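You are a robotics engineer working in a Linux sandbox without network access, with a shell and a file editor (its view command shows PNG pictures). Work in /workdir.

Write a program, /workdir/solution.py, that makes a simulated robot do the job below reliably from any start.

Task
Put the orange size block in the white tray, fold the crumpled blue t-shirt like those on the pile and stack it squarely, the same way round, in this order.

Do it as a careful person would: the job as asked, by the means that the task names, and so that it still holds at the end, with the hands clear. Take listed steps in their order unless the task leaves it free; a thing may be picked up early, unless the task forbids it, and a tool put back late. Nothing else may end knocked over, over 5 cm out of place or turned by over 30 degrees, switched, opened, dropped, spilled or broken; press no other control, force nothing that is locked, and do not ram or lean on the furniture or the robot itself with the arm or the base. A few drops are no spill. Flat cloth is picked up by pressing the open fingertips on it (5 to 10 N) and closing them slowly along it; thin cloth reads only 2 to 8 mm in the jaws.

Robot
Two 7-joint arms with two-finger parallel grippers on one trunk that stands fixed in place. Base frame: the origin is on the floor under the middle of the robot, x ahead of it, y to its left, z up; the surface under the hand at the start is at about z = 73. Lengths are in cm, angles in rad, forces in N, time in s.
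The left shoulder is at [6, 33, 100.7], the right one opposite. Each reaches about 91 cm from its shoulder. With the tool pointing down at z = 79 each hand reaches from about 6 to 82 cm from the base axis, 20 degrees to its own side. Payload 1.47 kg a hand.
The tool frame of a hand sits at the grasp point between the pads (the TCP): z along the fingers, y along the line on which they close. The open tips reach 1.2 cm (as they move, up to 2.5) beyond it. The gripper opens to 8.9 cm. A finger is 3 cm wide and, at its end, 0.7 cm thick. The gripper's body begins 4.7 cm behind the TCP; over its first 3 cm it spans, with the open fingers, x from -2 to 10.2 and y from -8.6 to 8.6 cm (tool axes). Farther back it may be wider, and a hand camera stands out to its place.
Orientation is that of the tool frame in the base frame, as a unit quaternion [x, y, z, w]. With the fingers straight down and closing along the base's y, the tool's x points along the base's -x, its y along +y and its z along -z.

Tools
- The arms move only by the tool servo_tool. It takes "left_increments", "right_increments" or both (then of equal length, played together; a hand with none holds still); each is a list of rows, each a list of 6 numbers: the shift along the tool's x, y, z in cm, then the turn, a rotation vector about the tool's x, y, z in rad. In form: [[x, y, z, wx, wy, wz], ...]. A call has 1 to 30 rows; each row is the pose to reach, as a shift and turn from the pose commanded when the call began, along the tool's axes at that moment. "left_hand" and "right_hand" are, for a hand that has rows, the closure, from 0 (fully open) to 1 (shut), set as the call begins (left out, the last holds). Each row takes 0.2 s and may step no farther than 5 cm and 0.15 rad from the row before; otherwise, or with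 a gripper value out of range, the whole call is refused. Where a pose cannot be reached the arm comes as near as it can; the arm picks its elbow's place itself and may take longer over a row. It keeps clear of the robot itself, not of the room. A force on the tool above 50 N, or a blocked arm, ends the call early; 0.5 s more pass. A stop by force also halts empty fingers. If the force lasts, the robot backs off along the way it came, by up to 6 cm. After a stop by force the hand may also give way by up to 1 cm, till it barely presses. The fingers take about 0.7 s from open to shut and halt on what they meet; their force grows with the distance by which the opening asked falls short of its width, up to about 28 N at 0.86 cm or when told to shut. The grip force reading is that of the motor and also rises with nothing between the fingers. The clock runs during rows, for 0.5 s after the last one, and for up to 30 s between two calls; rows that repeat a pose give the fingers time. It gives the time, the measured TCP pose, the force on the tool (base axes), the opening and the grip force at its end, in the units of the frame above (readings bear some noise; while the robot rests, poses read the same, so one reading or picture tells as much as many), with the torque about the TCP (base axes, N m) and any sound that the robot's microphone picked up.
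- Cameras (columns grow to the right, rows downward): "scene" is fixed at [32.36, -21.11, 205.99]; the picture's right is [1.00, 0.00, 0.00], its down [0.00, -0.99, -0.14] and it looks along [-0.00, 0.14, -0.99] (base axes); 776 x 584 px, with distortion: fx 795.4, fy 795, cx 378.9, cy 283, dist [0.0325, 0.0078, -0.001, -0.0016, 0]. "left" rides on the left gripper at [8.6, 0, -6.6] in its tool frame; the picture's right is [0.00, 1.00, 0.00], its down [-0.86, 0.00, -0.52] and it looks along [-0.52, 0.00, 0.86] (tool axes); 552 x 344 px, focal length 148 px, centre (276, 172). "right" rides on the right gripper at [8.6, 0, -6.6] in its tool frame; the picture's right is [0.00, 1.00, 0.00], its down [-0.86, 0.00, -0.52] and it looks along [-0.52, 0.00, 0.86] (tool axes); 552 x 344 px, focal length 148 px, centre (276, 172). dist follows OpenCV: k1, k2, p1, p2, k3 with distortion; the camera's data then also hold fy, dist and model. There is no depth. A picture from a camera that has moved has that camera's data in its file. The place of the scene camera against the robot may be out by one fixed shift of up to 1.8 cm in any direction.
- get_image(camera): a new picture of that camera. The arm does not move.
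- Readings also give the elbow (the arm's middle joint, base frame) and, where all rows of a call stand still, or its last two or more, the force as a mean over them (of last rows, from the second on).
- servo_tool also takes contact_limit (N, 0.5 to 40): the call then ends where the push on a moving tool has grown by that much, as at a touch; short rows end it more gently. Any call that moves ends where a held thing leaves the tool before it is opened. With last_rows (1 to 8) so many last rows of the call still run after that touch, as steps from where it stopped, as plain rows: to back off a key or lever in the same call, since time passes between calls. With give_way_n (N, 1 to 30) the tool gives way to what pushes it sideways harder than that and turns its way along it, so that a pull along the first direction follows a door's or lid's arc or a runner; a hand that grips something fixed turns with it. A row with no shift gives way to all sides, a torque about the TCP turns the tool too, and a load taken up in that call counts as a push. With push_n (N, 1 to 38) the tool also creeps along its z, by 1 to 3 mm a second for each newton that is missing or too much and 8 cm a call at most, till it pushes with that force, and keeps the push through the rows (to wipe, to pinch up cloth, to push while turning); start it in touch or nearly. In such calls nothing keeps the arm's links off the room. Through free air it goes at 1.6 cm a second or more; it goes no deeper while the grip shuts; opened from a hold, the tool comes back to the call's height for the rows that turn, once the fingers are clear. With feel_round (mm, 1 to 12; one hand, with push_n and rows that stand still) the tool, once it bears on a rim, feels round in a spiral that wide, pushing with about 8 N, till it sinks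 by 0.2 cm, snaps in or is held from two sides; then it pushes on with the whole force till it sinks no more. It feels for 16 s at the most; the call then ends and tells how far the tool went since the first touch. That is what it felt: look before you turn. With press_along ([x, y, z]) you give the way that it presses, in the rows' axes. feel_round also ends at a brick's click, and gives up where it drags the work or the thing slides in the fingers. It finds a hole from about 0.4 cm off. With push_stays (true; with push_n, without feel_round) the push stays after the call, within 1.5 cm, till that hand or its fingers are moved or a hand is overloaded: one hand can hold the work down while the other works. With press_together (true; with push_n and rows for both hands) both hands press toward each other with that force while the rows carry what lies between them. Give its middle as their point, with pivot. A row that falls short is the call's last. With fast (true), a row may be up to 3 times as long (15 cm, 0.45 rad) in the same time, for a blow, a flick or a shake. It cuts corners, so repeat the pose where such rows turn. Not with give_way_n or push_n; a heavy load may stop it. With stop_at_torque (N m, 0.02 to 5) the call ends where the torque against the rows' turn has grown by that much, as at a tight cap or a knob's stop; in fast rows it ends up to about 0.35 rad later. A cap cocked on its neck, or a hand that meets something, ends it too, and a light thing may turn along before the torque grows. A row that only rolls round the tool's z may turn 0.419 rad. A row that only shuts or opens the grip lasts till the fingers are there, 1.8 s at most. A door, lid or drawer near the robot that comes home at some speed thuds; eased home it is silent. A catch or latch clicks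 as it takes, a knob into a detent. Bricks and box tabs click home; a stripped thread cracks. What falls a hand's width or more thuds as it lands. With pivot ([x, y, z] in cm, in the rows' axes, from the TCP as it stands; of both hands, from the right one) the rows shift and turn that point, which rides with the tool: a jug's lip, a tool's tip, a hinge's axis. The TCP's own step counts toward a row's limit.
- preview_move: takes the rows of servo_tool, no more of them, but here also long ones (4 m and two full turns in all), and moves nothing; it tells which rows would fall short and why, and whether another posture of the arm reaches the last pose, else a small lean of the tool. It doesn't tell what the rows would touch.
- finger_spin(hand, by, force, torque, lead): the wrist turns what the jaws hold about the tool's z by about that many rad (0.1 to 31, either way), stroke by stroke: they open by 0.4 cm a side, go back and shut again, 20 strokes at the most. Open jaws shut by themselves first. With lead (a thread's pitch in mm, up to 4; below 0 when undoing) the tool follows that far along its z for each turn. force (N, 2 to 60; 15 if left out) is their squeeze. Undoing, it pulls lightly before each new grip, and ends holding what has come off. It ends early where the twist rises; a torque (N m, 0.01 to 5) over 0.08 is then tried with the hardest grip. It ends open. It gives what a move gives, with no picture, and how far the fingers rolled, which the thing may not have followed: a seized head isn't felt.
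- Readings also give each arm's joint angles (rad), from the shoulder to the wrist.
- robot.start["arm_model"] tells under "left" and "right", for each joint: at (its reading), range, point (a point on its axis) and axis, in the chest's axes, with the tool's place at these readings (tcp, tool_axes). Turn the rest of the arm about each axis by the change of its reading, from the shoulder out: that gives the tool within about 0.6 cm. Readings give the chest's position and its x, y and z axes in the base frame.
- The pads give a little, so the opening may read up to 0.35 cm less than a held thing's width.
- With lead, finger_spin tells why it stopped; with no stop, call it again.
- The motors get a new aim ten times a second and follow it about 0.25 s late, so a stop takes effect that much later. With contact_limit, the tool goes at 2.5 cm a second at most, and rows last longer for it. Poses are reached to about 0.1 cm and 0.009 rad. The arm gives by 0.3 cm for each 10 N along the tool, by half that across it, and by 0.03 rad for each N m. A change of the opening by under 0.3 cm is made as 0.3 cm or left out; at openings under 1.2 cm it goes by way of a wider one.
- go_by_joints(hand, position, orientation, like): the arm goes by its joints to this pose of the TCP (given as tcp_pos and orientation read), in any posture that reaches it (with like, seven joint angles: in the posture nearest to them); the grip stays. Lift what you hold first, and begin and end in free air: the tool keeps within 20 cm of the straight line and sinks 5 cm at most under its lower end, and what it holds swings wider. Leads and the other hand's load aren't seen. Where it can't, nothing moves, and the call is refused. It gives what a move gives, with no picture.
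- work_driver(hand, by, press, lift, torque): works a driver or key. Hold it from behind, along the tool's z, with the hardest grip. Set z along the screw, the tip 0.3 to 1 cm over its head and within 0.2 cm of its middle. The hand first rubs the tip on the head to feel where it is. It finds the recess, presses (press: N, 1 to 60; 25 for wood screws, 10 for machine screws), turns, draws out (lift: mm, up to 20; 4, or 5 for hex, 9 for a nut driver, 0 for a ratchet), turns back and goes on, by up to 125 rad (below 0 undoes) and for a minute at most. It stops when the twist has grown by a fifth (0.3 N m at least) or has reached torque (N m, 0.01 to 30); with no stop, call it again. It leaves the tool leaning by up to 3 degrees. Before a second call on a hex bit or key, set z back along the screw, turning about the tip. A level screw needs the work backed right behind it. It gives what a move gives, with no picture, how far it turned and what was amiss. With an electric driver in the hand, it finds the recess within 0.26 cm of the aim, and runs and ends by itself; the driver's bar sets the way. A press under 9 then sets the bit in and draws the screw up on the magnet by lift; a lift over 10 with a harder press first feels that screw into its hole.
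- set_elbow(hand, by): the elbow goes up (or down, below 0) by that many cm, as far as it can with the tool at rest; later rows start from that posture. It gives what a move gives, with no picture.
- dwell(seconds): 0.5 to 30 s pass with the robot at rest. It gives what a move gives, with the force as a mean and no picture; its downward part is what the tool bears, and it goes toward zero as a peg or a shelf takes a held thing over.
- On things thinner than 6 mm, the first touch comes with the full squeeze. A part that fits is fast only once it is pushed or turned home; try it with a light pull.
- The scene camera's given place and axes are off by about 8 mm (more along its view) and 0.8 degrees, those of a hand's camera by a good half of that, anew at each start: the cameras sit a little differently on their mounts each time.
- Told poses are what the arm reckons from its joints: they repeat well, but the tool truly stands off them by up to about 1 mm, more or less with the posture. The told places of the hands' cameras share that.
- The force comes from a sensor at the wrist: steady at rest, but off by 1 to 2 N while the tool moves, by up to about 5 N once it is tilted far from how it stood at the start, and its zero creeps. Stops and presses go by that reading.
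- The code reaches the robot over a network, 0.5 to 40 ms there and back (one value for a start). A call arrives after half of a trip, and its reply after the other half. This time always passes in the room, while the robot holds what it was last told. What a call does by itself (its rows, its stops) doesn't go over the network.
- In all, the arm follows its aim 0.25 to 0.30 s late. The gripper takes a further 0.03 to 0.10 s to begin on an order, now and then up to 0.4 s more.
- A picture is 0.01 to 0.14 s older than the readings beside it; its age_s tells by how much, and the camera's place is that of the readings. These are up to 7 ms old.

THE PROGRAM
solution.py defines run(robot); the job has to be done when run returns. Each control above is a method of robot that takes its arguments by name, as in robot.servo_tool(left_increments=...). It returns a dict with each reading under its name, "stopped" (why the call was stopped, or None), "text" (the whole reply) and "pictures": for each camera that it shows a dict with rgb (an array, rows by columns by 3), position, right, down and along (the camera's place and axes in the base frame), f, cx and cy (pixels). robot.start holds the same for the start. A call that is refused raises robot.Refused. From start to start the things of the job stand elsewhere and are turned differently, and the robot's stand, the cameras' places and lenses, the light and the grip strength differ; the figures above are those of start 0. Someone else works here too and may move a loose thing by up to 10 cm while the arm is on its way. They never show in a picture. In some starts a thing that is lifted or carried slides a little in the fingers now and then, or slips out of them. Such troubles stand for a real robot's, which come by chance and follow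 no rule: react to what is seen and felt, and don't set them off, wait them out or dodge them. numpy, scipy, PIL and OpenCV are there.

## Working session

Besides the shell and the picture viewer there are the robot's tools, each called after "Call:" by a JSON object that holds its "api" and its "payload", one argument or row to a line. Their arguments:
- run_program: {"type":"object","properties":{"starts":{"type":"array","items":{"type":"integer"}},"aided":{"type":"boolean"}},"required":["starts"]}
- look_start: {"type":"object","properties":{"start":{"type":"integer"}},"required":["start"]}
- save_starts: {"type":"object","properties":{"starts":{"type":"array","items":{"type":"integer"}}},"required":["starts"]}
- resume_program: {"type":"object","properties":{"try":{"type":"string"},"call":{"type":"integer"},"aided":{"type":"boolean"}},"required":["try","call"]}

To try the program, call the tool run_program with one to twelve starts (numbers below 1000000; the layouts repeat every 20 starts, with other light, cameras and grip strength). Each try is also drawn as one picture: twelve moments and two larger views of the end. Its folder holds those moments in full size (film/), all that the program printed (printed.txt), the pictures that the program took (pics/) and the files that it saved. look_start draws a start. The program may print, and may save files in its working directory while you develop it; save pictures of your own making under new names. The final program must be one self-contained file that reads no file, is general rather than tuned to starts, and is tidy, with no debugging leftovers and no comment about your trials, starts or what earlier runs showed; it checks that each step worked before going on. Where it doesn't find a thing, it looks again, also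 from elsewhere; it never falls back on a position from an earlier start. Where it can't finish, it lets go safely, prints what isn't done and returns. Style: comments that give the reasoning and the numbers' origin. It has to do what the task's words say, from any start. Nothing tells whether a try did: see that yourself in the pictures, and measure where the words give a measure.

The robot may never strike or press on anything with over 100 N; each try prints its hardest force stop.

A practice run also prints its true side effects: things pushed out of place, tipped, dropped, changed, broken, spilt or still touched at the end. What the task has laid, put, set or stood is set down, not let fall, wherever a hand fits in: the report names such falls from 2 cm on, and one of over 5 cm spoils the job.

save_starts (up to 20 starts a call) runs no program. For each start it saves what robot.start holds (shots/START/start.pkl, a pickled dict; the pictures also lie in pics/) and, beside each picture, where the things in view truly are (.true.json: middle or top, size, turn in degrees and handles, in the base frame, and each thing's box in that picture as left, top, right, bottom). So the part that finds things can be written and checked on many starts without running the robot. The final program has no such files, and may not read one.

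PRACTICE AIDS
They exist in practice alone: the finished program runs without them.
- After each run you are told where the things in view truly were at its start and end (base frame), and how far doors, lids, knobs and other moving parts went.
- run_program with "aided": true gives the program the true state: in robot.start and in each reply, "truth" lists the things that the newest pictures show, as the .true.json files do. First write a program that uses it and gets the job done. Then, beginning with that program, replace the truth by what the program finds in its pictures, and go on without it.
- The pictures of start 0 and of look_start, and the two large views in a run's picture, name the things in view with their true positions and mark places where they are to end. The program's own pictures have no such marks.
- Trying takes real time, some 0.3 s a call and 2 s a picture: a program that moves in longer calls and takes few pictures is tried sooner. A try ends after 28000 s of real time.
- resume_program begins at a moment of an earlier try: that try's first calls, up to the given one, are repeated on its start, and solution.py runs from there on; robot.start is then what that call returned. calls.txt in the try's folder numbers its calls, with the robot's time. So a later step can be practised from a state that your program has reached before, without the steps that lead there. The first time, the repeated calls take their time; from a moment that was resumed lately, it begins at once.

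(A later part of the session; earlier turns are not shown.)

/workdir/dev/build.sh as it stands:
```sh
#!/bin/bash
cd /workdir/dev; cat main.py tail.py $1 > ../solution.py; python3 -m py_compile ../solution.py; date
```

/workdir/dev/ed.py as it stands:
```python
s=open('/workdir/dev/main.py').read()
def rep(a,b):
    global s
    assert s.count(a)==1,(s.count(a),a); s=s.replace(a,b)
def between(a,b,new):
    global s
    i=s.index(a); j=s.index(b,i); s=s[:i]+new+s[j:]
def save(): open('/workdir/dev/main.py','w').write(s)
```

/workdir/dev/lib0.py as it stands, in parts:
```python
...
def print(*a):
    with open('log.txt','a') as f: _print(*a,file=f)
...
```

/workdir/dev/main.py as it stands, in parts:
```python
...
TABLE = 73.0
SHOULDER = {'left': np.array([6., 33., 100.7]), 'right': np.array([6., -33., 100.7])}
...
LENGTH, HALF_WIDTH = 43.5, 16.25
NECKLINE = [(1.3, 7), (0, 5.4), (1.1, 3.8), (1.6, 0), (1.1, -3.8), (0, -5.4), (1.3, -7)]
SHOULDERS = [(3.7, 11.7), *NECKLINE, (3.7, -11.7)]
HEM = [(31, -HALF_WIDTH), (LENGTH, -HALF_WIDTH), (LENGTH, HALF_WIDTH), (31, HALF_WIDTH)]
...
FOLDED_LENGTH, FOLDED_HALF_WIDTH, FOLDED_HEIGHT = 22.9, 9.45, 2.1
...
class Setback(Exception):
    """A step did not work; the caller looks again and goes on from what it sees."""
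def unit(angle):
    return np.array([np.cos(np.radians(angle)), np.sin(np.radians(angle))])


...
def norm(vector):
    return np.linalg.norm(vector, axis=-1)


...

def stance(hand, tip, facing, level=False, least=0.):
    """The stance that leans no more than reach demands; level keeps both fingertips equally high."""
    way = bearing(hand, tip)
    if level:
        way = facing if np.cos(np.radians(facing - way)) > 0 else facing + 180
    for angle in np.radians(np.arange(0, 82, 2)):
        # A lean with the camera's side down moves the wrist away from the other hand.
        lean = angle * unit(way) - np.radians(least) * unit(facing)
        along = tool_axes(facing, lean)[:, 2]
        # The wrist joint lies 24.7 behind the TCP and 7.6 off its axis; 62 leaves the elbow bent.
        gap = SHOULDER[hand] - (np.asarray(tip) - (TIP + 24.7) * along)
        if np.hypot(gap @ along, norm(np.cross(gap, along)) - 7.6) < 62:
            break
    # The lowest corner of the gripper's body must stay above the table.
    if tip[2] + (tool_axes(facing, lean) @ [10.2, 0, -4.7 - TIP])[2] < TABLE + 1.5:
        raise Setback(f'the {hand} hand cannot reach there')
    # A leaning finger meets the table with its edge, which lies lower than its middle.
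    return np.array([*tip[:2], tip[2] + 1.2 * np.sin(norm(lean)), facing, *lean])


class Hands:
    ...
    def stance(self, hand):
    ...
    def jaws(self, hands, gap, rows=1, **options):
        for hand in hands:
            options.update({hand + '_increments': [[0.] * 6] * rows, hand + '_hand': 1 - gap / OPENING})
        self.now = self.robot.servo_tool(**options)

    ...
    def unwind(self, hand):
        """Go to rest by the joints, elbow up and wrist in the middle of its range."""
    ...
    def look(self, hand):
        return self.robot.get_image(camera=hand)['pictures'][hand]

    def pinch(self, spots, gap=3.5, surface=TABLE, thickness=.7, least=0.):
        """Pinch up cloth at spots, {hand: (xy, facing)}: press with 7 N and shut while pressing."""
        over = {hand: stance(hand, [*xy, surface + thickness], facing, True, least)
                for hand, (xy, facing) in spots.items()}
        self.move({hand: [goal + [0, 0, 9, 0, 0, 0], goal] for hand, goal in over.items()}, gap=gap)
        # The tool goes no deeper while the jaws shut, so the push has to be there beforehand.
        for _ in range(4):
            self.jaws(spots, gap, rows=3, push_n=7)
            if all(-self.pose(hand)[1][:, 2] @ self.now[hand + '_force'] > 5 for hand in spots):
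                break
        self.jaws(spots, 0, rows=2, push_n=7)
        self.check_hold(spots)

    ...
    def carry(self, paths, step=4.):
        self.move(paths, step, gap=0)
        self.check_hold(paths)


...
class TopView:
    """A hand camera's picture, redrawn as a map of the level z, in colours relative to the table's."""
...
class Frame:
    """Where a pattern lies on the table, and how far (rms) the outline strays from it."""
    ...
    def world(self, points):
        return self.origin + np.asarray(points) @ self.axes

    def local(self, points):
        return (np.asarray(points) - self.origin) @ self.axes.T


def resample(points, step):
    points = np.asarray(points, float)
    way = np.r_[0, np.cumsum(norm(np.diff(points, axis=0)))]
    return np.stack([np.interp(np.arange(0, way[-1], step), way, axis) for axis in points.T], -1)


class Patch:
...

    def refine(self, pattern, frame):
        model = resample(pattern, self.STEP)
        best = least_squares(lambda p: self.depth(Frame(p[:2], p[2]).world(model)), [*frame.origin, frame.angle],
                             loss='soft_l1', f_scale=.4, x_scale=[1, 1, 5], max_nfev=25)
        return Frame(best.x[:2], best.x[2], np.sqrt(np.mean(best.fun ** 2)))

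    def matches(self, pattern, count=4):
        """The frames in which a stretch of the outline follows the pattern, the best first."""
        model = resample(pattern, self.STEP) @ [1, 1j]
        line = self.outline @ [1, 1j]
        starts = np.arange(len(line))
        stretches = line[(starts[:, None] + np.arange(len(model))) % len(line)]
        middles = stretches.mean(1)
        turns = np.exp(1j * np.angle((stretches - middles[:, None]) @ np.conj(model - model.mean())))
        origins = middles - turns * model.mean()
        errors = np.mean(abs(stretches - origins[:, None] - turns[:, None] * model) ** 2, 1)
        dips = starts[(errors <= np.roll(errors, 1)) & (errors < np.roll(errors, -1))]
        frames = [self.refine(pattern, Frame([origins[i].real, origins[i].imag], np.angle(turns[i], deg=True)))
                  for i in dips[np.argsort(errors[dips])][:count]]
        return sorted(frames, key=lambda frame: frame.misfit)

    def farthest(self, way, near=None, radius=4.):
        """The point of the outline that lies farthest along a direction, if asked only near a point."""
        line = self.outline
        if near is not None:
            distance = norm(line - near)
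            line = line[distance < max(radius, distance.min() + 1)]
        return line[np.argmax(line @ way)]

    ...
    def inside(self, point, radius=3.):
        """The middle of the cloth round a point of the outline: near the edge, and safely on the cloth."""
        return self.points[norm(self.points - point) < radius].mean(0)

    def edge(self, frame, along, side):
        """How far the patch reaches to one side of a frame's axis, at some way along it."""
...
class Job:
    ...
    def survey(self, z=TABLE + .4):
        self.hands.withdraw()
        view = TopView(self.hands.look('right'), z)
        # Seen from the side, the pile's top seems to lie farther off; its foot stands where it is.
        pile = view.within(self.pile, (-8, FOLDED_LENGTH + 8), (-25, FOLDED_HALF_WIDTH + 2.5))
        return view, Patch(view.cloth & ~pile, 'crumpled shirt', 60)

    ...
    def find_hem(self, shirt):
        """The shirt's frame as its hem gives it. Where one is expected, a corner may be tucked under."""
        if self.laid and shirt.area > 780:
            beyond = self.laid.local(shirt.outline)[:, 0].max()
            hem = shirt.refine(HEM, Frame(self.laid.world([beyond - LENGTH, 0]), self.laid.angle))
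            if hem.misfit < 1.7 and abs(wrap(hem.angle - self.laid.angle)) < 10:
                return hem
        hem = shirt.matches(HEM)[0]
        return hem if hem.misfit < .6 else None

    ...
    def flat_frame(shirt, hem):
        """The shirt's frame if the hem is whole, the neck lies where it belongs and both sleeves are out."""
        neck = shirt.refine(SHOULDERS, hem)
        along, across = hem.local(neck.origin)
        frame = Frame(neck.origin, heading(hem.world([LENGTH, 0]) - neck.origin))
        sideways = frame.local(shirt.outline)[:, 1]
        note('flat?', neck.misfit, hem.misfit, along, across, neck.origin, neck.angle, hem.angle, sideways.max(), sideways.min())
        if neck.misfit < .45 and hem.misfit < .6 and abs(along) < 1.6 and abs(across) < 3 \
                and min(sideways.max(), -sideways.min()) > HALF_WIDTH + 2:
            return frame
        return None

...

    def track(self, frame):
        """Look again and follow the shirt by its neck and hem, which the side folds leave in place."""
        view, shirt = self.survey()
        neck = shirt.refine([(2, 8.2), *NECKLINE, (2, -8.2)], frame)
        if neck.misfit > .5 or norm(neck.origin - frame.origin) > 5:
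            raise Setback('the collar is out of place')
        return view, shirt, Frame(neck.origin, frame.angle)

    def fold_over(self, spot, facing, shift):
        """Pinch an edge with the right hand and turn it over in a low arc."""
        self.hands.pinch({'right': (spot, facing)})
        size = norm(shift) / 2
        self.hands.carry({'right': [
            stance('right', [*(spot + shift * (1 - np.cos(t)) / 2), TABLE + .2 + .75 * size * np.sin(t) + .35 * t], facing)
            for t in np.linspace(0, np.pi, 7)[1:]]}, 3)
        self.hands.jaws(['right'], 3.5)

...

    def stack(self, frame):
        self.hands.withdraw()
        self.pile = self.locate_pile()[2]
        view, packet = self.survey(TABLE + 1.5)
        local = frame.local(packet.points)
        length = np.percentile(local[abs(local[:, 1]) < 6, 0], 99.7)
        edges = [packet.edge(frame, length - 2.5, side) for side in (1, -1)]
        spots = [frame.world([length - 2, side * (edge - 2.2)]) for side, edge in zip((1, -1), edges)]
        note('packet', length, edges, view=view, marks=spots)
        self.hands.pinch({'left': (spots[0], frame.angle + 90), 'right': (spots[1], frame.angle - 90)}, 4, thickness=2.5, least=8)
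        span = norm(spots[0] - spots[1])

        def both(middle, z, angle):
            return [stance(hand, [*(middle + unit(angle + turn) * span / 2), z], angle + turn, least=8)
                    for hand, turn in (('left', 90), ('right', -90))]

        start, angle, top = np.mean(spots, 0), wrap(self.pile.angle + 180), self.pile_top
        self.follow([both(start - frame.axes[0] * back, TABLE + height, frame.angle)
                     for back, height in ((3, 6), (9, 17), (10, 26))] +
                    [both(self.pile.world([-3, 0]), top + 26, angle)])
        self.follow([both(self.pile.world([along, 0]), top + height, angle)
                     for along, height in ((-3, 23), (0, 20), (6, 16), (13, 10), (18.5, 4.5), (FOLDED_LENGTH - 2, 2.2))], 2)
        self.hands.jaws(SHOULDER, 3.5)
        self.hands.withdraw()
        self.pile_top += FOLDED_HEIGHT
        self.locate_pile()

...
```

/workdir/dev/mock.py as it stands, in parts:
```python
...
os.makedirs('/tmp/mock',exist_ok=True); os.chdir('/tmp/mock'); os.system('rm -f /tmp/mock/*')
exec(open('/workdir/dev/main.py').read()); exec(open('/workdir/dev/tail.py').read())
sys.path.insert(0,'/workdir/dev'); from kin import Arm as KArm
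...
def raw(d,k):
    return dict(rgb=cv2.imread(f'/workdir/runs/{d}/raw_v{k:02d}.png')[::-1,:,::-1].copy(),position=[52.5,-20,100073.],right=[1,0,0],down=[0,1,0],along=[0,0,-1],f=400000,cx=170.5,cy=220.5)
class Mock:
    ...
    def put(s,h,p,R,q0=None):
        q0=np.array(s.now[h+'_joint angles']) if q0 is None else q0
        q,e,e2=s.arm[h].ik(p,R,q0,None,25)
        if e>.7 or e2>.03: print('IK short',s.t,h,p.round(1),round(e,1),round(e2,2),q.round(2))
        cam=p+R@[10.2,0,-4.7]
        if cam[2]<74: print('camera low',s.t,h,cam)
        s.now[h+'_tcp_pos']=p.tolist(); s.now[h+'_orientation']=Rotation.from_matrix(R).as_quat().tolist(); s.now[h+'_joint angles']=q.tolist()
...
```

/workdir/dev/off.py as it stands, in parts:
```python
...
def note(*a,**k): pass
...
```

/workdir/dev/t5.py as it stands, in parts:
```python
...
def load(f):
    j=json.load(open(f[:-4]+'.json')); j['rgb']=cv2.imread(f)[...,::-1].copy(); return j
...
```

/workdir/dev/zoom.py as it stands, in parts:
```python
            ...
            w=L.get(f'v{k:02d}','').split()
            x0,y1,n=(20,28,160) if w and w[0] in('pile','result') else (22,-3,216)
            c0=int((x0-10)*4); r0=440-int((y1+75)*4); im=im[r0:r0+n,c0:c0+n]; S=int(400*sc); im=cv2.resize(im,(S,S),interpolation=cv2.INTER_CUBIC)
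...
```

```bash
cd /workdir/dev; cat > /tmp/p.py <<'E'
exec(open('/workdir/dev/ed.py').read())
rep('''    def pinch(self, spots, gap=3.5, surface=TABLE, thickness=.7, least=0.):
        """Pinch up cloth at spots, {hand: (xy, facing)}: press with 7 N and shut while pressing."""
        over = {hand: stance(hand, [*xy, surface + thickness], facing, True, least)
                for hand, (xy, facing) in spots.items()}
''','''    def pinch(self, spots, gap=3.5, surface=TABLE, thickness=.7):
        """Pinch up cloth at spots, {hand: (xy, facing, tilt)}: press with 7 N and shut while pressing."""
        over = {hand: stance(hand, [*xy, surface + thickness], *turn, level=True) for hand, (xy, *turn) in spots.items()}
''')
rep('''def stance(hand, tip, facing, level=False, least=0.):
    """The stance that leans no more than reach demands; level keeps both fingertips equally high."""
''','''def stance(hand, tip, facing, tilt=0., level=False):
    """The stance whose fingers tilt towards the camera's side as asked, and lean further only as far as
    reach demands; level keeps both fingertips equally high."""
''')
rep('''        # A lean with the camera's side down moves the wrist away from the other hand.
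        lean = angle * unit(way) - np.radians(least) * unit(facing)
''','''        lean = angle * unit(way) + np.radians(tilt) * unit(facing)
''')
between('    def fold_over(','    def stack(','''    def fold_side(self, frame, side, pull=0.):
        """Turn one side over, the left hand at the sleeve and the right one at the hem. Before that, the
        shirt can be pulled some way to that side."""
        view, shirt, frame = self.track(frame)
        corner = shirt.farthest(frame.axes.T @ (1, side), frame.world([LENGTH, side * HALF_WIDTH]), 6)
        # The left hand tilts to stay under the right arm. The right jaws close along the corner's diagonal.
        spots = {'left': (frame.world([11, side * (shirt.edge(frame, 11, side) - 2.2)]), -72, 36),
                 'right': (shirt.inside(corner, 3.7), frame.angle + side * 135, 0)}
        note('side', side, frame.origin, frame.angle, [frame.local(s[0]) for s in spots.values()], view=view, marks=[s[0] for s in spots.values()])
        self.hands.pinch(spots)
        paths = {}
        for hand, (spot, *turn) in spots.items():
            along, across = frame.local(spot)
            flap = side * across - FOLDED_HALF_WIDTH
            way = [(flap - .3 * bool(not pull) * flap, .45 * flap + .5, 0), (flap + pull, .8 * flap, 0)][:1 + bool(pull)]
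            way += [(pull + flap * np.cos(t), .75 * flap * np.sin(t) + .6 * t, 0) for t in np.radians([75, 110, 145])]
            way += [(pull - flap + 1., 1.6, 0)]
            paths[hand] = [stance(hand, [*frame.world([along, side * (FOLDED_HALF_WIDTH + out)]), TABLE + height], *turn)
                           for out, height, _ in way]
        self.hands.carry(paths, 2)
        self.hands.look('left'); self.hands.look('right')
        self.hands.jaws(SHOULDER, 3.5)
        return Frame(frame.world([0, side * (pull - 1.3 * bool(pull))]), frame.angle)

    def fold_sides(self, frame):
        return self.fold_side(self.fold_side(frame, 1, -20 - frame.origin[1]), -1)

    def fold_hem(self, frame):
        view, shirt, frame = self.track(frame)
        edges = np.array([[shirt.edge(frame, along, side) for along in (5, 10, 15, 20, 25, 30, 35, 40)] for side in (1, -1)])
        note('strip', frame.origin, edges.round(1).tolist(), view=view)
        corners = [shirt.farthest(frame.axes.T @ (1, side), frame.world([LENGTH, side * FOLDED_HALF_WIDTH]), 6) for side in (1, -1)]
        spots = [corner - frame.axes.T @ (1.9, side * 2.4) for corner, side in zip(corners, (1, -1))]
        self.hands.pinch({'left': (spots[0], frame.angle - 35, 0), 'right': (spots[1], frame.angle - 90, -10)})
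        shift = frame.world([6.3, (edges[0, :2] - edges[1, :2]).mean() / 2]) - np.mean(spots, 0)
        paths = {}
        for hand, spot in zip(SHOULDER, spots):
            here = self.hands.stance(hand)
            paths[hand] = [np.array([*(spot + f * shift), TABLE + height, *here[3:]])
                           for f, height in ((.1, 5), (.3, 11), (.5, 14.5), (.7, 11.5), (.9, 6), (1, 3.3))]
        self.hands.carry(paths, 3)
        self.hands.jaws(SHOULDER, 3.5)
        return frame

''')
rep("self.hands.pinch({'left': (spots[0], frame.angle + 90), 'right': (spots[1], frame.angle - 90)}, 4, thickness=2.5, least=8)","self.hands.pinch({'left': (spots[0], frame.angle + 90, -8), 'right': (spots[1], frame.angle - 90, -8)}, 4, thickness=2.5)")
rep("angle + turn, least=8)","angle + turn, -8)")
save()
E
python3 /tmp/p.py; cat > e8.py <<'E'
def _entry(robot):
    job = Job(robot); job.pile = Frame([52.8, 9.9], -178.)
    frame = job.fold_hem(job.fold_sides(Frame([26.6, -30.6], 1.2)))
    view, packet = job.survey(TABLE + 1.5); note('packet', view=view)
E
cat > /tmp/m.py <<'E'
__name__='x'; exec(open('/workdir/dev/mock.py').read()); exec(open('/workdir/dev/e8.py').read())
m=Mock([raw('020_start9',11)]); m.block=False
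Job.track=lambda self,f:(lambda v,s:(v,s,f))(*self.survey())
j=Job(m); j.pile=Frame([52.8,9.9],-178.); j.hands.unwind('left'); j.hands.unwind('right')
put=m.put
def seg(a,b,n=12): return np.linspace(a,b,n)
low=[99]
def put2(h,p,R,q0=None):
    put(h,p,R,q0)
    P={}
    for k in SHOULDER:
        x,X,pts,_=m.arm[k].fk(np.array(m.now[k+'_joint angles'])); P[k]=np.vstack([seg(pts[1],pts[3]),seg(pts[3],pts[5]),seg(pts[5],x-8*X[:,2])])
    if h=='right': print(h,np.round(m.now['left_tcp_pos']),p.round(),'clear',norm(P['left'][:,None]-P['right']).min().round(1))
m.put=put2
j.fold_side(Frame([26.6,-30.6],1.2),1,10.6)
E
python3 /tmp/m.py | awk 'NR%2==0'
```

```text
right [ 37. -12.  76.] [ 54. -29. 110.] clear 36.9
right [ 37. -12.  76.] [ 56. -28. 107.] clear 36.7
right [ 37. -12.  76.] [ 58. -26. 104.] clear 36.4
right [ 37. -12.  76.] [ 59. -24. 101.] clear 35.9
right [ 37. -12.  76.] [ 61. -23.  98.] clear 35.3
right [ 37. -12.  76.] [ 63. -21.  94.] clear 34.0
right [ 37. -12.  76.] [ 65. -19.  91.] clear 32.5
right [ 37. -12.  76.] [ 67. -18.  88.] clear 31.2
right [ 37. -12.  76.] [ 69. -16.  85.] clear 29.8
right [ 37. -12.  76.] [ 69. -16.  76.] clear 27.8
right [ 37. -12.  76.] [ 69. -16.  76.] clear 27.8
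right [ 37. -12.  76.] [ 69. -16.  76.] clear 27.8
right [ 37. -12.  76.] [ 69. -16.  76.] clear 27.8
right [ 37. -12.  76.] [ 69. -16.  76.] clear 27.8
right [ 37. -12.  76.] [ 69. -16.  76.] clear 27.8
right [ 37. -12.  76.] [ 69. -16.  76.] clear 27.8
right [ 37. -12.  76.] [ 69. -16.  76.] clear 27.8
right [ 37. -16.  77.] [ 69. -16.  78.] clear 25.7
right [ 37. -16.  77.] [ 69. -12.  78.] clear 24.1
right [ 37. -16.  77.] [69. -9. 79.] clear 22.4
right [ 37. -16.  77.] [69. -5. 79.] clear 20.5
right [ 37. -16.  77.] [69. -8. 79.] clear 21.8
right [ 37. -16.  77.] [69. -9. 79.] clear 22.9
right [ 37. -16.  77.] [ 69. -11.  80.] clear 23.8
right [ 37. -16.  77.] [ 69. -12.  79.] clear 24.3
right [ 37. -16.  77.] [ 69. -13.  78.] clear 24.3
right [ 37. -16.  77.] [ 69. -13.  77.] clear 24.1
```

```bash
cd /workdir; dev/build.sh e8.py; sed -n 96,99p runs/020_start9/calls.txt
```

```text
96 228.3 s servo_tool
97 231.9 s servo_tool
98 232.0 s get_image
99 232.0 s get_imagebash: dev/build.sh: Permission denied
```

Call:
{"api": "resume_program", "payload": {
  "try": "020_start9",
  "call": 98,
  "aided": true
}}

```text
start 9: the program ran to its end; ended at 347 s after 55 calls; force stops 1, the hardest at 50 N; side effects: none; picture: runs/021_start9/film.png
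truly, at the start (base frame, cm): orange size block middle [35.9, 9.2, 78.6], turned -85.0 degrees; team tee tray top [60.3, 10.2, 73.4], turned -90.0 degrees; blue t-shirt middle [47.7, -33.7, 76.2], its own corners (two of the hem, then the upper outer ends) [[56.2, -32.3, 73.2], [48.5, -34.2, 73.1], [42.9, -23.9, 73.1], [53.4, -41.1, 73.1]], the middle of its top edge [38.7, -31.0, 73.2], 20% lying open; folded blue t-shirt middle [40.6, 9.8, 76.1], turned -88.0 degrees; folded blue t-shirt middle [40.5, 9.0, 74.0], turned -90.0 degrees; white tray middle [60.3, 10.2, 74.1], turned -90.0 degrees
truly, at the end (base frame, cm): orange size block middle [59.0, 10.9, 74.8], turned -92.0 degrees; team tee tray top [60.0, 10.2, 73.4], turned -90.0 degrees; blue t-shirt middle [50.4, -28.8, 74.0], its own corners (two of the hem, then the upper outer ends) [[70.8, -24.4, 75.7], [71.4, -34.4, 74.1], [41.1, -36.5, 74.3], [43.2, -23.8, 75.1]], the middle of its top edge [30.4, -28.8, 73.2], 51% lying open; folded blue t-shirt middle [40.6, 9.8, 76.1], turned -88.0 degrees; folded blue t-shirt middle [40.5, 9.0, 74.0], turned -90.0 degrees; white tray middle [60.0, 10.2, 74.1], turned -90.0 degrees
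Not done: the shirt is not stacked: stopped in row 17 (left hand): the force on the tool passed its limit at 50 N (the readings are from after the stop); the commanded pose is now the measured one
```

```bash
cd /workdir; chmod +x dev/build.sh; dev/build.sh e8.py; tail -5 solution.py
```

```text
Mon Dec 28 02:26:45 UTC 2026
_entry = _run
def _entry(robot):
    job = Job(robot); job.pile = Frame([52.8, 9.9], -178.)
    frame = job.fold_hem(job.fold_sides(Frame([26.6, -30.6], 1.2)))
    view, packet = job.survey(TABLE + 1.5); note('packet', view=view)
```

Call:
{"api": "resume_program", "payload": {
  "try": "020_start9",
  "call": 98,
  "aided": true
}}

```text
start 9: the program ran to its end; ended at 278 s after 21 calls; force stops 0; side effects: none; picture: runs/022_start9/film.png
truly, at the start (base frame, cm): orange size block middle [35.9, 9.2, 78.6], turned -85.0 degrees; team tee tray top [60.3, 10.2, 73.4], turned -90.0 degrees; blue t-shirt middle [47.7, -33.7, 76.2], its own corners (two of the hem, then the upper outer ends) [[56.2, -32.3, 73.2], [48.5, -34.2, 73.1], [42.9, -23.9, 73.1], [53.4, -41.1, 73.1]], the middle of its top edge [38.7, -31.0, 73.2], 20% lying open; folded blue t-shirt middle [40.6, 9.8, 76.1], turned -88.0 degrees; folded blue t-shirt middle [40.5, 9.0, 74.0], turned -90.0 degrees; white tray middle [60.3, 10.2, 74.1], turned -90.0 degrees
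truly, at the end (base frame, cm): orange size block middle [59.0, 10.9, 74.8], turned -92.0 degrees; team tee tray top [60.0, 10.2, 73.4], turned -90.0 degrees; blue t-shirt middle [49.0, -18.6, 74.2], its own corners (two of the hem, then the upper outer ends) [[69.5, -12.7, 74.9], [69.6, -25.4, 74.6], [37.8, -17.3, 77.4], [40.8, -19.2, 74.6]], the middle of its top edge [29.3, -19.9, 73.2], 37% lying open; folded blue t-shirt middle [40.6, 9.8, 76.1], turned -88.0 degrees; folded blue t-shirt middle [40.5, 9.0, 74.0], turned -90.0 degrees; white tray middle [60.0, 10.2, 74.1], turned -90.0 degrees
```

```bash
cd /workdir; d=$(ls -d runs/* | tail -1); cut -c1-260 $d/log.txt; python3 dev/zoom.py 2 1.6 022/9:0-3
```

```text
    truth {'own_corners': [[69.5, -14.7, 73.7], [70.5, -45.2, 73.4], [40.2, -47.0, 73.1], [39.8, -14.3, 73.9]], 'neck': [27.6, -30.5, 73.2], 'lies_open': 0.94, 'top_z': 76.7}
## v00 t=0 call=1 real=1 side 1 [26.6, -30.6] 1.20 [[11.0, 17.4], [42.5, 13.7]]
  2 236.7 servo n=20 L [36.93, -11.5, 76.3] F=[0.0, -0.2, 0.6] g=3.48 j=[-1.3, -0.7, 2.3, 2.2, 2.0, 0.5, -1.9] R [68.88, -15.78, 76.41] F=[0.1, 0.2, -1.0] g=3.48 j=[0.1, 0.9, 0.2, 1.4, -0.2, 0.9, -2.0] 
  3 237.9 servo n=3 push_n L [37.07, -11.79, 76.04] F=[-0.1, 1.6, 6.7] g=3.48 j=[-1.3, -0.7, 2.3, 2.2, 2.0, 0.6, -1.9] R [69.0, -15.78, 75.7] F=[-0.2, 0.2, 2.5] g=3.48 j=[0.1, 0.9, 0.2, 1.4, -0.2, 0.9, -2.0] 
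  4 239.0 servo n=3 push_n L [37.07, -11.79, 76.04] F=[0.0, 1.5, 6.5] g=3.48 j=[-1.3, -0.7, 2.3, 2.2, 2.0, 0.6, -1.9] R [69.03, -15.75, 75.67] F=[-1.2, -0.2, 6.6] g=3.52 j=[0.1, 0.9, 0.2, 1.4, -0.2, 0.9, -2.0] 
  5 244.8 servo n=2 push_n L [37.07, -11.96, 76.05] F=[-0.3, 0.2, 7.8] g=0.53 j=[-1.3, -0.7, 2.3, 2.2, 2.0, 0.6, -1.9] R [69.11, -15.87, 75.7] F=[-2.0, -1.2, 7.1] g=0.32 j=[0.1, 0.9, 0.2, 1.4, -0.2, 0.9, -2.0] 
  6 249.3 servo n=19 L [36.83, -15.86, 76.85] F=[1.1, 0.2, 1.3] g=0.32 j=[-1.3, -0.7, 2.3, 2.1, 1.9, 0.5, -1.7] R [68.59, -12.92, 76.72] F=[-0.2, -0.2, 0.8] g=0.32 j=[0.2, 0.9, 0.2, 1.3, -0.2, 1.0, -2.0] 
  9 250.4 servo n=1 L [36.83, -15.85, 76.85] F=[0.9, 0.0, 0.7] g=3.52 j=[-1.3, -0.7, 2.3, 2.1, 1.9, 0.5, -1.7] R [68.6, -12.92, 76.6] F=[0.1, 0.1, 0.0] g=3.52 j=[0.2, 0.9, 0.2, 1.3, -0.2, 1.0, -2.0] 
  10 255.0 servo n=20 L [37.92, 28.09, 103.53] F=[-0.2, -0.4, 0.4] g=3.52 j=[-0.7, -0.7, 0.6, 2.3, 0.4, 1.4, -0.4] R [51.89, -31.04, 112.9] F=[0.6, 0.2, -0.4] g=3.52 j=[0.1, -0.0, -0.1, 1.6, 0.0, 1.6, -0.0] 
    truth {'own_corners': [[69.1, -11.5, 75.0], [71.0, -33.6, 73.6], [38.3, -43.4, 73.1], [39.6, -18.2, 74.3]], 'neck': [28.3, -19.3, 73.2], 'lies_open': 0.71, 'top_z': 76.3}
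## v01 t=255 call=11 real=173 side -1 [27.4, -19.5] 1.20 [[11.0, -22.5], [42.2, -13.9]]
  12 260.4 servo n=20 L [38.4, -40.19, 76.04] F=[1.0, -0.2, 2.6] g=3.52 j=[-1.6, -1.3, 2.4, 1.1, 1.3, 0.5, -0.8] R [69.84, -32.71, 76.22] F=[0.1, -0.2, 0.1] g=3.52 j=[0.2, 0.8, -0.2, 1.4, 0.2, 0.9, 2.2] 
  13 261.5 servo n=3 push_n L [38.44, -40.36, 76.03] F=[0.0, 1.0, 5.9] g=3.52 j=[-1.6, -1.3, 2.4, 1.0, 1.3, 0.5, -0.8] R [69.95, -32.73, 75.68] F=[-1.1, -0.3, 5.5] g=3.55 j=[0.2, 0.8, -0.2, 1.4, 0.2, 0.9, 2.2] 
  14 263.7 servo n=2 push_n L [38.64, -40.57, 76.05] F=[0.5, 1.7, 7.8] g=0.36 j=[-1.6, -1.3, 2.4, 1.0, 1.3, 0.5, -0.8] R [70.01, -32.59, 75.69] F=[-1.7, 1.4, 7.1] g=0.36 j=[0.2, 0.8, -0.2, 1.4, 0.2, 0.9, 2.2] 
  15 268.0 servo n=19 L [37.83, -15.3, 76.93] F=[1.9, -1.0, 3.2] g=0.32 j=[-1.4, -0.7, 2.4, 2.1, 1.9, 0.5, -1.8] R [69.6, -24.64, 76.66] F=[-2.0, 0.8, 0.7] g=0.36 j=[0.3, 0.8, -0.2, 1.4, 0.2, 0.9, 2.3] 
  18 269.2 servo n=1 L [37.71, -15.2, 76.85] F=[0.1, -0.3, 1.7] g=3.52 j=[-1.4, -0.7, 2.4, 2.1, 1.9, 0.5, -1.8] R [69.63, -24.7, 76.57] F=[0.1, 0.3, 0.2] g=3.48 j=[0.3, 0.8, -0.2, 1.4, 0.2, 0.9, 2.3] 
  19 274.7 servo n=20 L [38.03, 28.06, 103.25] F=[0.3, -0.3, 1.0] g=3.52 j=[-2.2, 0.7, 2.5, 2.3, -0.4, 1.4, 0.4] R [52.03, -30.91, 113.07] F=[0.6, 0.1, 0.1] g=3.48 j=[0.1, -0.0, -0.1, 1.6, -0.0, 1.6, 0.0] 
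  20 277.7 go_by n=0 L [38.02, 28.03, 103.5] F=[0.1, 0.0, 0.7] g=3.52 j=[-0.7, -0.7, 0.6, 2.3, 0.4, 1.4, -0.4] 
Traceback (most recent call last):
  File "solution.py", line 822, in run
    try: _entry(_Spy(robot))
         ~~~~~~^^^^^^^^^^^^^
  File "solution.py", line 828, in _entry
    frame = job.fold_hem(job.fold_sides(Frame([26.6, -30.6], 1.2)))
  File "solution.py", line 714, in fold_hem
    view, shirt, frame = self.track(frame)
                         ~~~~~~~~~~^^^^^^^
  File "solution.py", line 683, in track
    raise Setback('the collar is out of place')
<run_path>.Setback: the collar is out of place

END t=278 real=300[ WARN:0@0.058] global loadsave.cpp:275 findDecoder imread_('/workdir/runs/022_start9/raw_v02.png'): can't open/read file: check file path/integrity
[ WARN:0@0.059] global loadsave.cpp:275 findDecoder imread_('/workdir/runs/022_start9/raw_v03.png'): can't open/read file: check file path/integrity
```

View /workdir/dev/a.png

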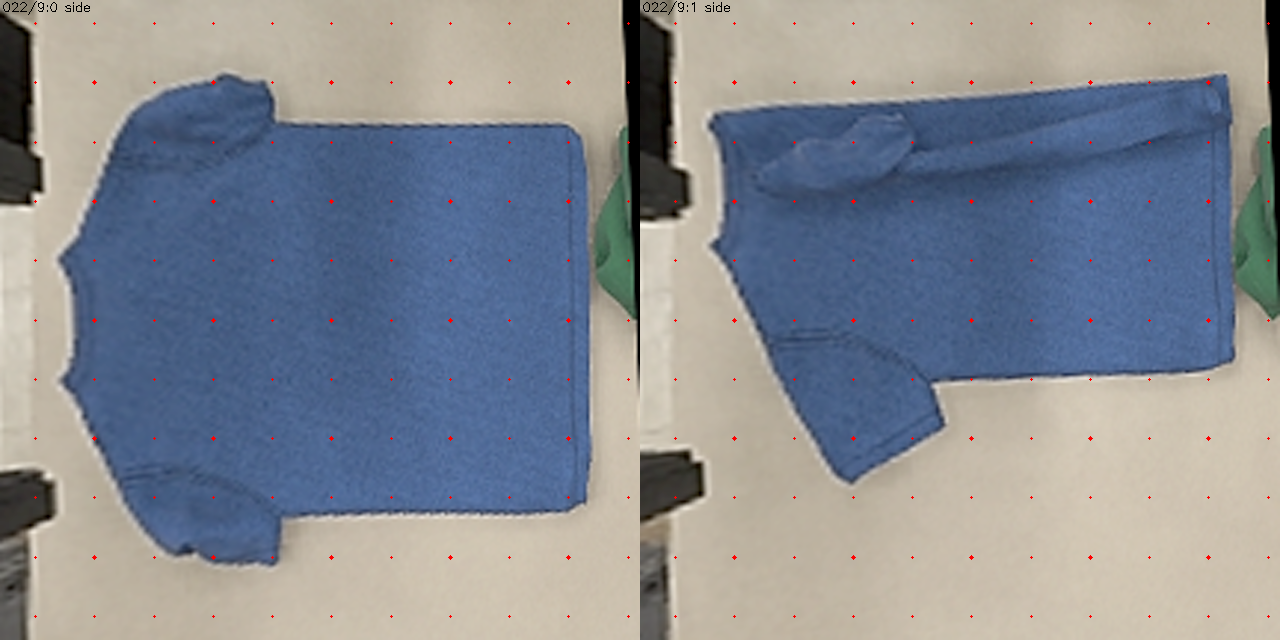

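```bash
cd /workdir; ls runs/022_start9/pics | grep png; cat > dev/last.py <<'E'
import sys,glob,json,cv2,numpy as np
# last.py run/start [pic names...]: top view of the last right picture, or the named raw pictures enlarged
exec(open('/workdir/dev/main.py').read())
d=glob.glob(f'/workdir/runs/{sys.argv[1].replace("/","_start")}')[0]; r=[]
for a in sys.argv[2:]:
    top=a.startswith('t'); f=f'{d}/pics/{a.lstrip("t")}.png'; im=cv2.imread(f)
    if top:
        p=json.load(open(f[:-4]+'.json')); p=p.get('camera',p) if isinstance(p.get('camera'),dict) else p
        p['rgb']=im[...,::-1].copy(); v=TopView(p,TABLE+.4); im=v.rgb[::-1,:,::-1][440-(75+3)*4:,48:][:137,:220]
    im=cv2.resize(np.ascontiguousarray(im),(800,498),interpolation=cv2.INTER_CUBIC); r.append(np.clip((im/255.)**.75*255,0,255).astype(np.uint8))
while len(r)%2: r.append(r[0]*0)
cv2.imwrite('/workdir/dev/a.png',np.vstack([np.hstack(r[i:i+2]) for i in range(0,len(r),2)]))
E
cat runs/022_start9/pics/$(ls runs/022_start9/pics | grep json | grep -v true | tail -1)
```

```text
127_right.png
128_right.png
135_left.png
136_right.png
139_right.png
145_left.png
146_right.png
151_right.png
{"position": [60.62, -30.55, 119.68], "right": [0.0446, -0.999, -0.0], "down": [-0.8565, -0.0382, 0.5148], "along": [-0.5142, -0.0229, -0.8574], "f": 148.0, "cx": 276.0, "cy": 172.0, "age_s": 0.099}
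```

```bash
cd /workdir; python3 dev/last.py 022/9 135_left 136_right 145_left 146_right t151_right 151_right
```

```text
(no output)
```

View /workdir/dev/a.png

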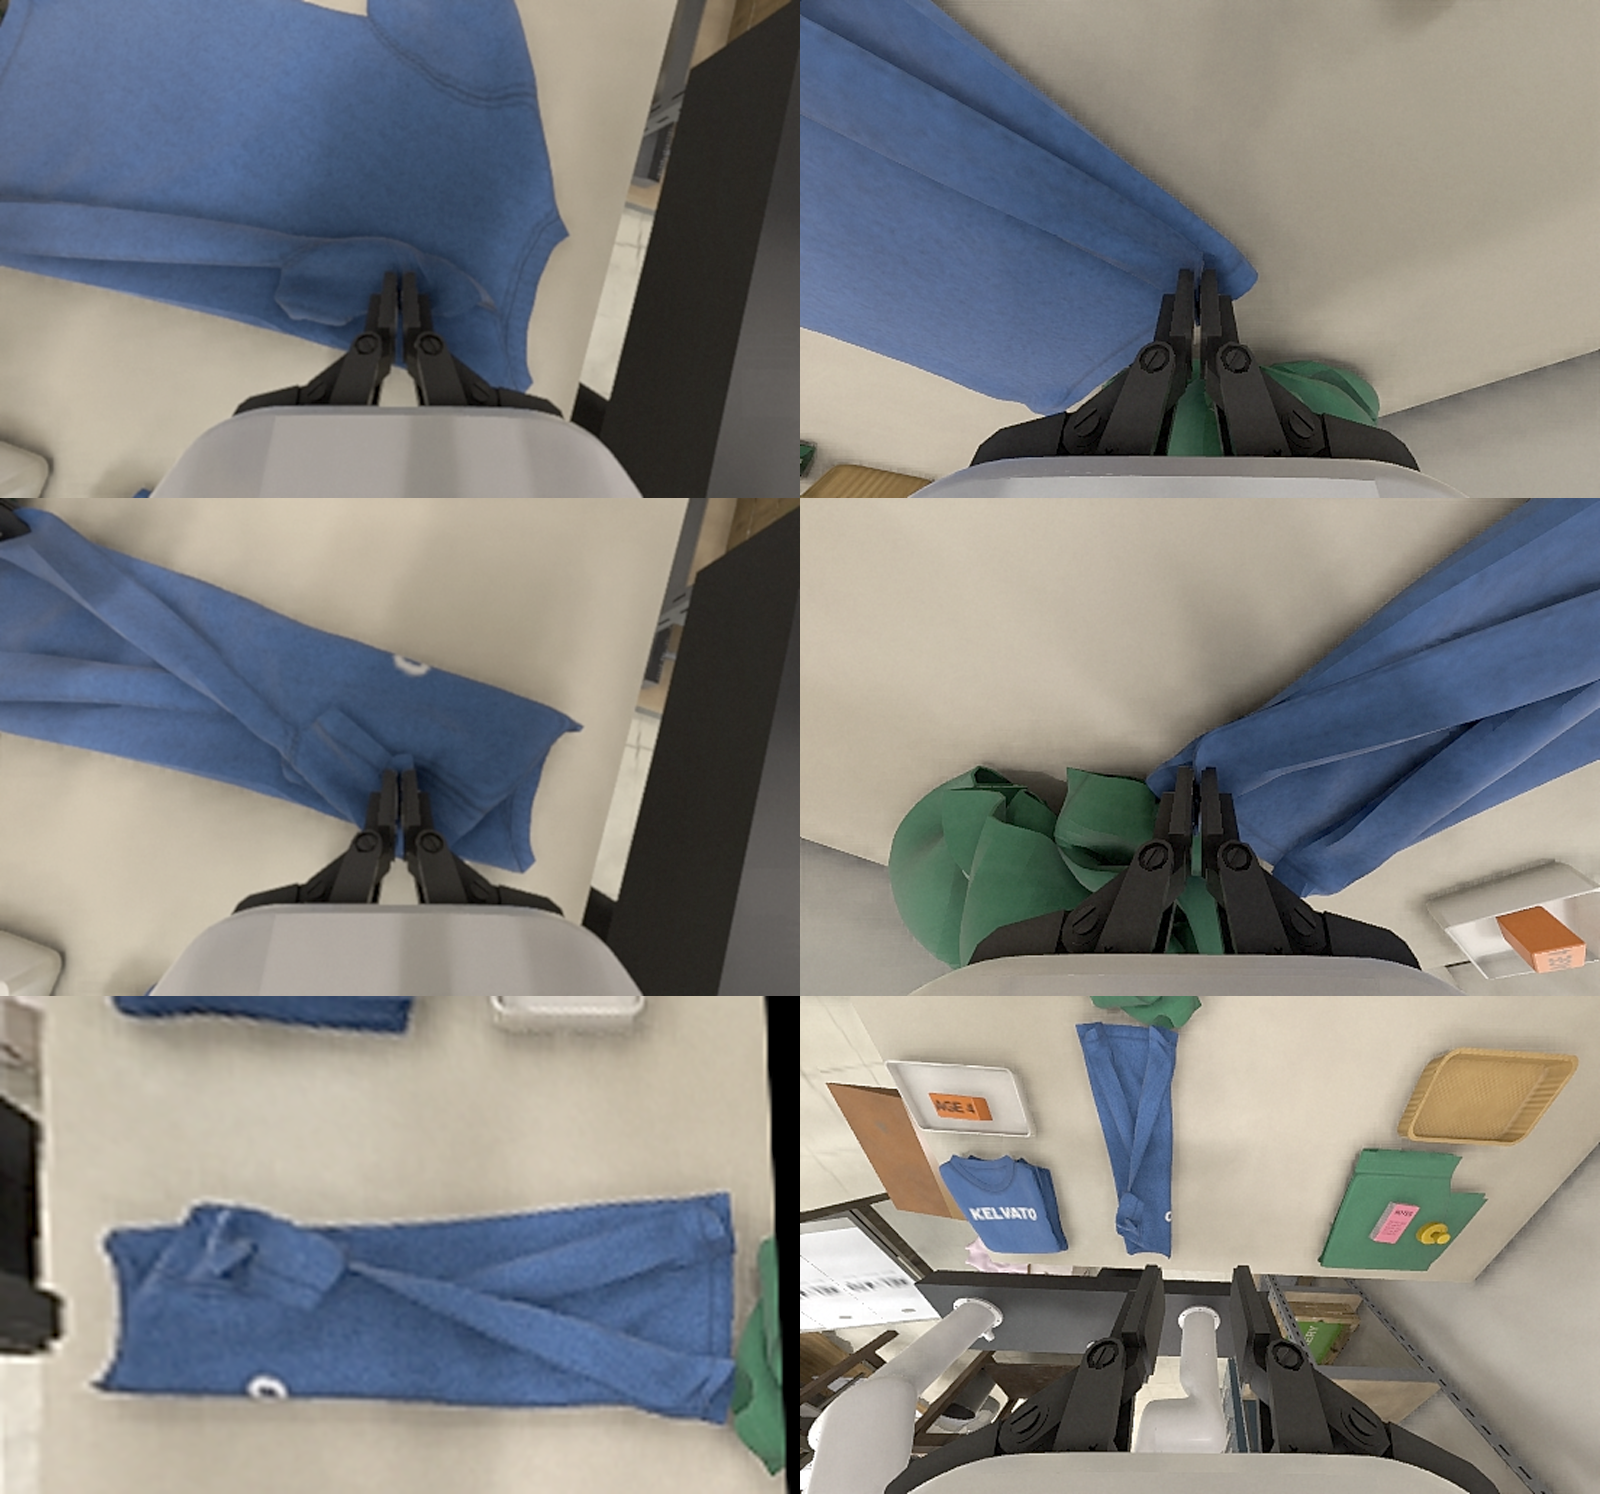

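```bash
cd /workdir/dev; cat > /tmp/p.py <<'E'
exec(open('/workdir/dev/ed.py').read())
rep('''    def refine(self, pattern, frame):
        model = resample(pattern, self.STEP)
''','''    def refine(self, frame, *patterns):
        model = np.vstack([resample(pattern, self.STEP) for pattern in patterns])
''')
rep("self.refine(pattern, Frame([origins[i].real, origins[i].imag], np.angle(turns[i], deg=True)))","self.refine(Frame([origins[i].real, origins[i].imag], np.angle(turns[i], deg=True)), pattern)")
rep("shirt.refine(HEM, Frame(self.laid.world([beyond - LENGTH, 0]), self.laid.angle))","shirt.refine(Frame(self.laid.world([beyond - LENGTH, 0]), self.laid.angle), HEM)")
rep("shirt.refine(SHOULDERS, hem)","shirt.refine(hem, SHOULDERS)")
between('    def track(','    def fold_hem(','''    def track(self, frame, *sides):
        """Look again and follow the shirt by its neck and by those sides that are not folded yet."""
        view, shirt = self.survey()
        seams = [[(24, side * HALF_WIDTH), (40, side * HALF_WIDTH)] for side in sides]
        found = shirt.refine(frame, NECKLINE, *seams)
        note('track', found.origin, found.angle, found.misfit, view=view, lines=[found.world(NECKLINE)])
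        if found.misfit > .6 or norm(found.origin - frame.origin) > 5:
            raise Setback('the collar is out of place')
        return view, shirt, found if sides else Frame(found.origin, frame.angle)

    def fold_side(self, shirt, frame, side, pull=0.):
        """Turn one side over, the left hand at the sleeve and the right one at the hem. Before that, the
        shirt can be pulled some way to that side."""
        along = frame.local(shirt.points)[:, 0].max() - 4
        # The left hand tilts to stay under the right arm. Both pairs of jaws close along the side.
        spots = {'left': (frame.world([11, side * (shirt.edge(frame, 11, side) - 2.2)]), -72, 28 - 8 * side),
                 'right': (frame.world([along, side * (shirt.edge(frame, along, side) - 1.1)]), frame.angle - 90, 0)}
        note('side', side, frame.origin, frame.angle, [frame.local(s[0]) for s in spots.values()])
        self.hands.pinch(spots)
        paths = {}
        for (hand, (spot, *turn)), slack, loss in zip(spots.items(), (1.3, -1.3), (3.5, 2.)):
            along, across = frame.local(spot)
            flap = side * across - FOLDED_HALF_WIDTH
            top, end = min(.6 * flap + .8, 6.5), loss - flap
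            way = [(flap, .6 * top), (flap + pull, top)] if pull else [(.7 * flap, .6 * top)]
            way += [(pull + .2 * flap, top), (pull + .5 * end, .8 * top), (pull + end, 1.6)]
            paths[hand] = [stance(hand, [*frame.world([along + slack, side * (FOLDED_HALF_WIDTH + out)]), TABLE + height], *turn)
                           for out, height in way]
        self.hands.carry(paths, 2)
        self.hands.look('left'); self.hands.look('right')
        self.hands.jaws(SHOULDER, 3.5)
        return Frame(frame.world([0, side * pull]), frame.angle)

    def fold_sides(self, frame):
        _, shirt, frame = self.track(frame, 1, -1)
        _, shirt, frame = self.track(self.fold_side(shirt, frame, 1, -20 - frame.origin[1]), -1)
        note('half', [shirt.edge(frame, along, 1) for along in (5, 10, 15, 20, 25, 30, 35, 40)])
        return self.fold_side(shirt, frame, -1)

''')
rep("note('strip', frame.origin, edges.round(1).tolist(), view=view)","note('strip', frame.origin, edges.round(1).tolist())")
save()
E
python3 /tmp/p.py; ./build.sh e8.py; sed -i 's/else (22,-3,216)/else (22,-1,216)/' zoom.py; cat > /tmp/m.py <<'E'
__name__='x'; exec(open('/workdir/dev/mock.py').read())
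m=Mock([raw('022_start9',0),raw('022_start9',1),raw('020_start9',15),raw('020_start9',17)]); m.block=False
j=Job(m); j.pile=Frame([52.8,9.9],-178.); j.hands.unwind('left'); j.hands.unwind('right')
f=j.fold_sides(Frame([26.6,-30.6],1.2)); j.fold_hem(Frame([29,-30],0)); os.system("grep -v '^  [0-9]' log.txt")
E
python3 /tmp/m.py
```

```text
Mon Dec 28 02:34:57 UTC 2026
## v00 t=0 call=0 real=0 track [26.6, -30.6] 0.55 0.23
##  t=0 call=0 real=0 side 1 [26.6, -30.6] 0.55 [[11.0, 17.6], [40.8, 15.2]]
## v01 t=0 call=0 real=1 track [27.4, -19.4] 1.09 0.23
##  t=0 call=0 real=1 half [6.94, 7.09, 6.99, 7.20, 7.56, 7.96, 8.37, 8.52]
##  t=0 call=0 real=1 side -1 [27.4, -19.4] 1.09 [[11.0, -22.5], [40.2, -15.1]]
## v02 t=0 call=0 real=1 track [29.2, -30.2] 1.45 0.23
##  t=0 call=0 real=1 strip [29.2, -30.2] [[9.10, 10.10, 10.60, 11.30, 11.80, 11.70, 10.60, 9.30], [8.90, 9.20, 9.30, 9.20, 9.20, 8.70, 7.70, 5.90]]
```

Call:
{"api": "resume_program", "payload": {
  "try": "020_start9",
  "call": 98,
  "aided": true
}}

```text
start 9: the program ran to its end; ended at 282 s after 28 calls; force stops 0; side effects: none; picture: runs/023_start9/film.png
truly, at the start (base frame, cm): orange size block middle [35.9, 9.2, 78.6], turned -85.0 degrees; team tee tray top [60.3, 10.2, 73.4], turned -90.0 degrees; blue t-shirt middle [47.7, -33.7, 76.2], its own corners (two of the hem, then the upper outer ends) [[56.2, -32.3, 73.2], [48.5, -34.2, 73.1], [42.9, -23.9, 73.1], [53.4, -41.1, 73.1]], the middle of its top edge [38.7, -31.0, 73.2], 20% lying open; folded blue t-shirt middle [40.6, 9.8, 76.1], turned -88.0 degrees; folded blue t-shirt middle [40.5, 9.0, 74.0], turned -90.0 degrees; white tray middle [60.3, 10.2, 74.1], turned -90.0 degrees
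truly, at the end (base frame, cm): orange size block middle [59.0, 10.9, 74.8], turned -92.0 degrees; team tee tray top [60.0, 10.2, 73.4], turned -90.0 degrees; blue t-shirt middle [39.9, -18.2, 74.7], its own corners (two of the hem, then the upper outer ends) [[30.9, -14.1, 75.0], [31.0, -25.0, 75.5], [37.2, -21.9, 73.9], [39.5, -14.7, 75.0]], the middle of its top edge [28.5, -20.6, 73.2], 24% lying open; folded blue t-shirt middle [40.6, 9.8, 76.1], turned -88.0 degrees; folded blue t-shirt middle [40.5, 9.0, 74.0], turned -90.0 degrees; white tray middle [60.0, 10.2, 74.1], turned -90.0 degrees
```

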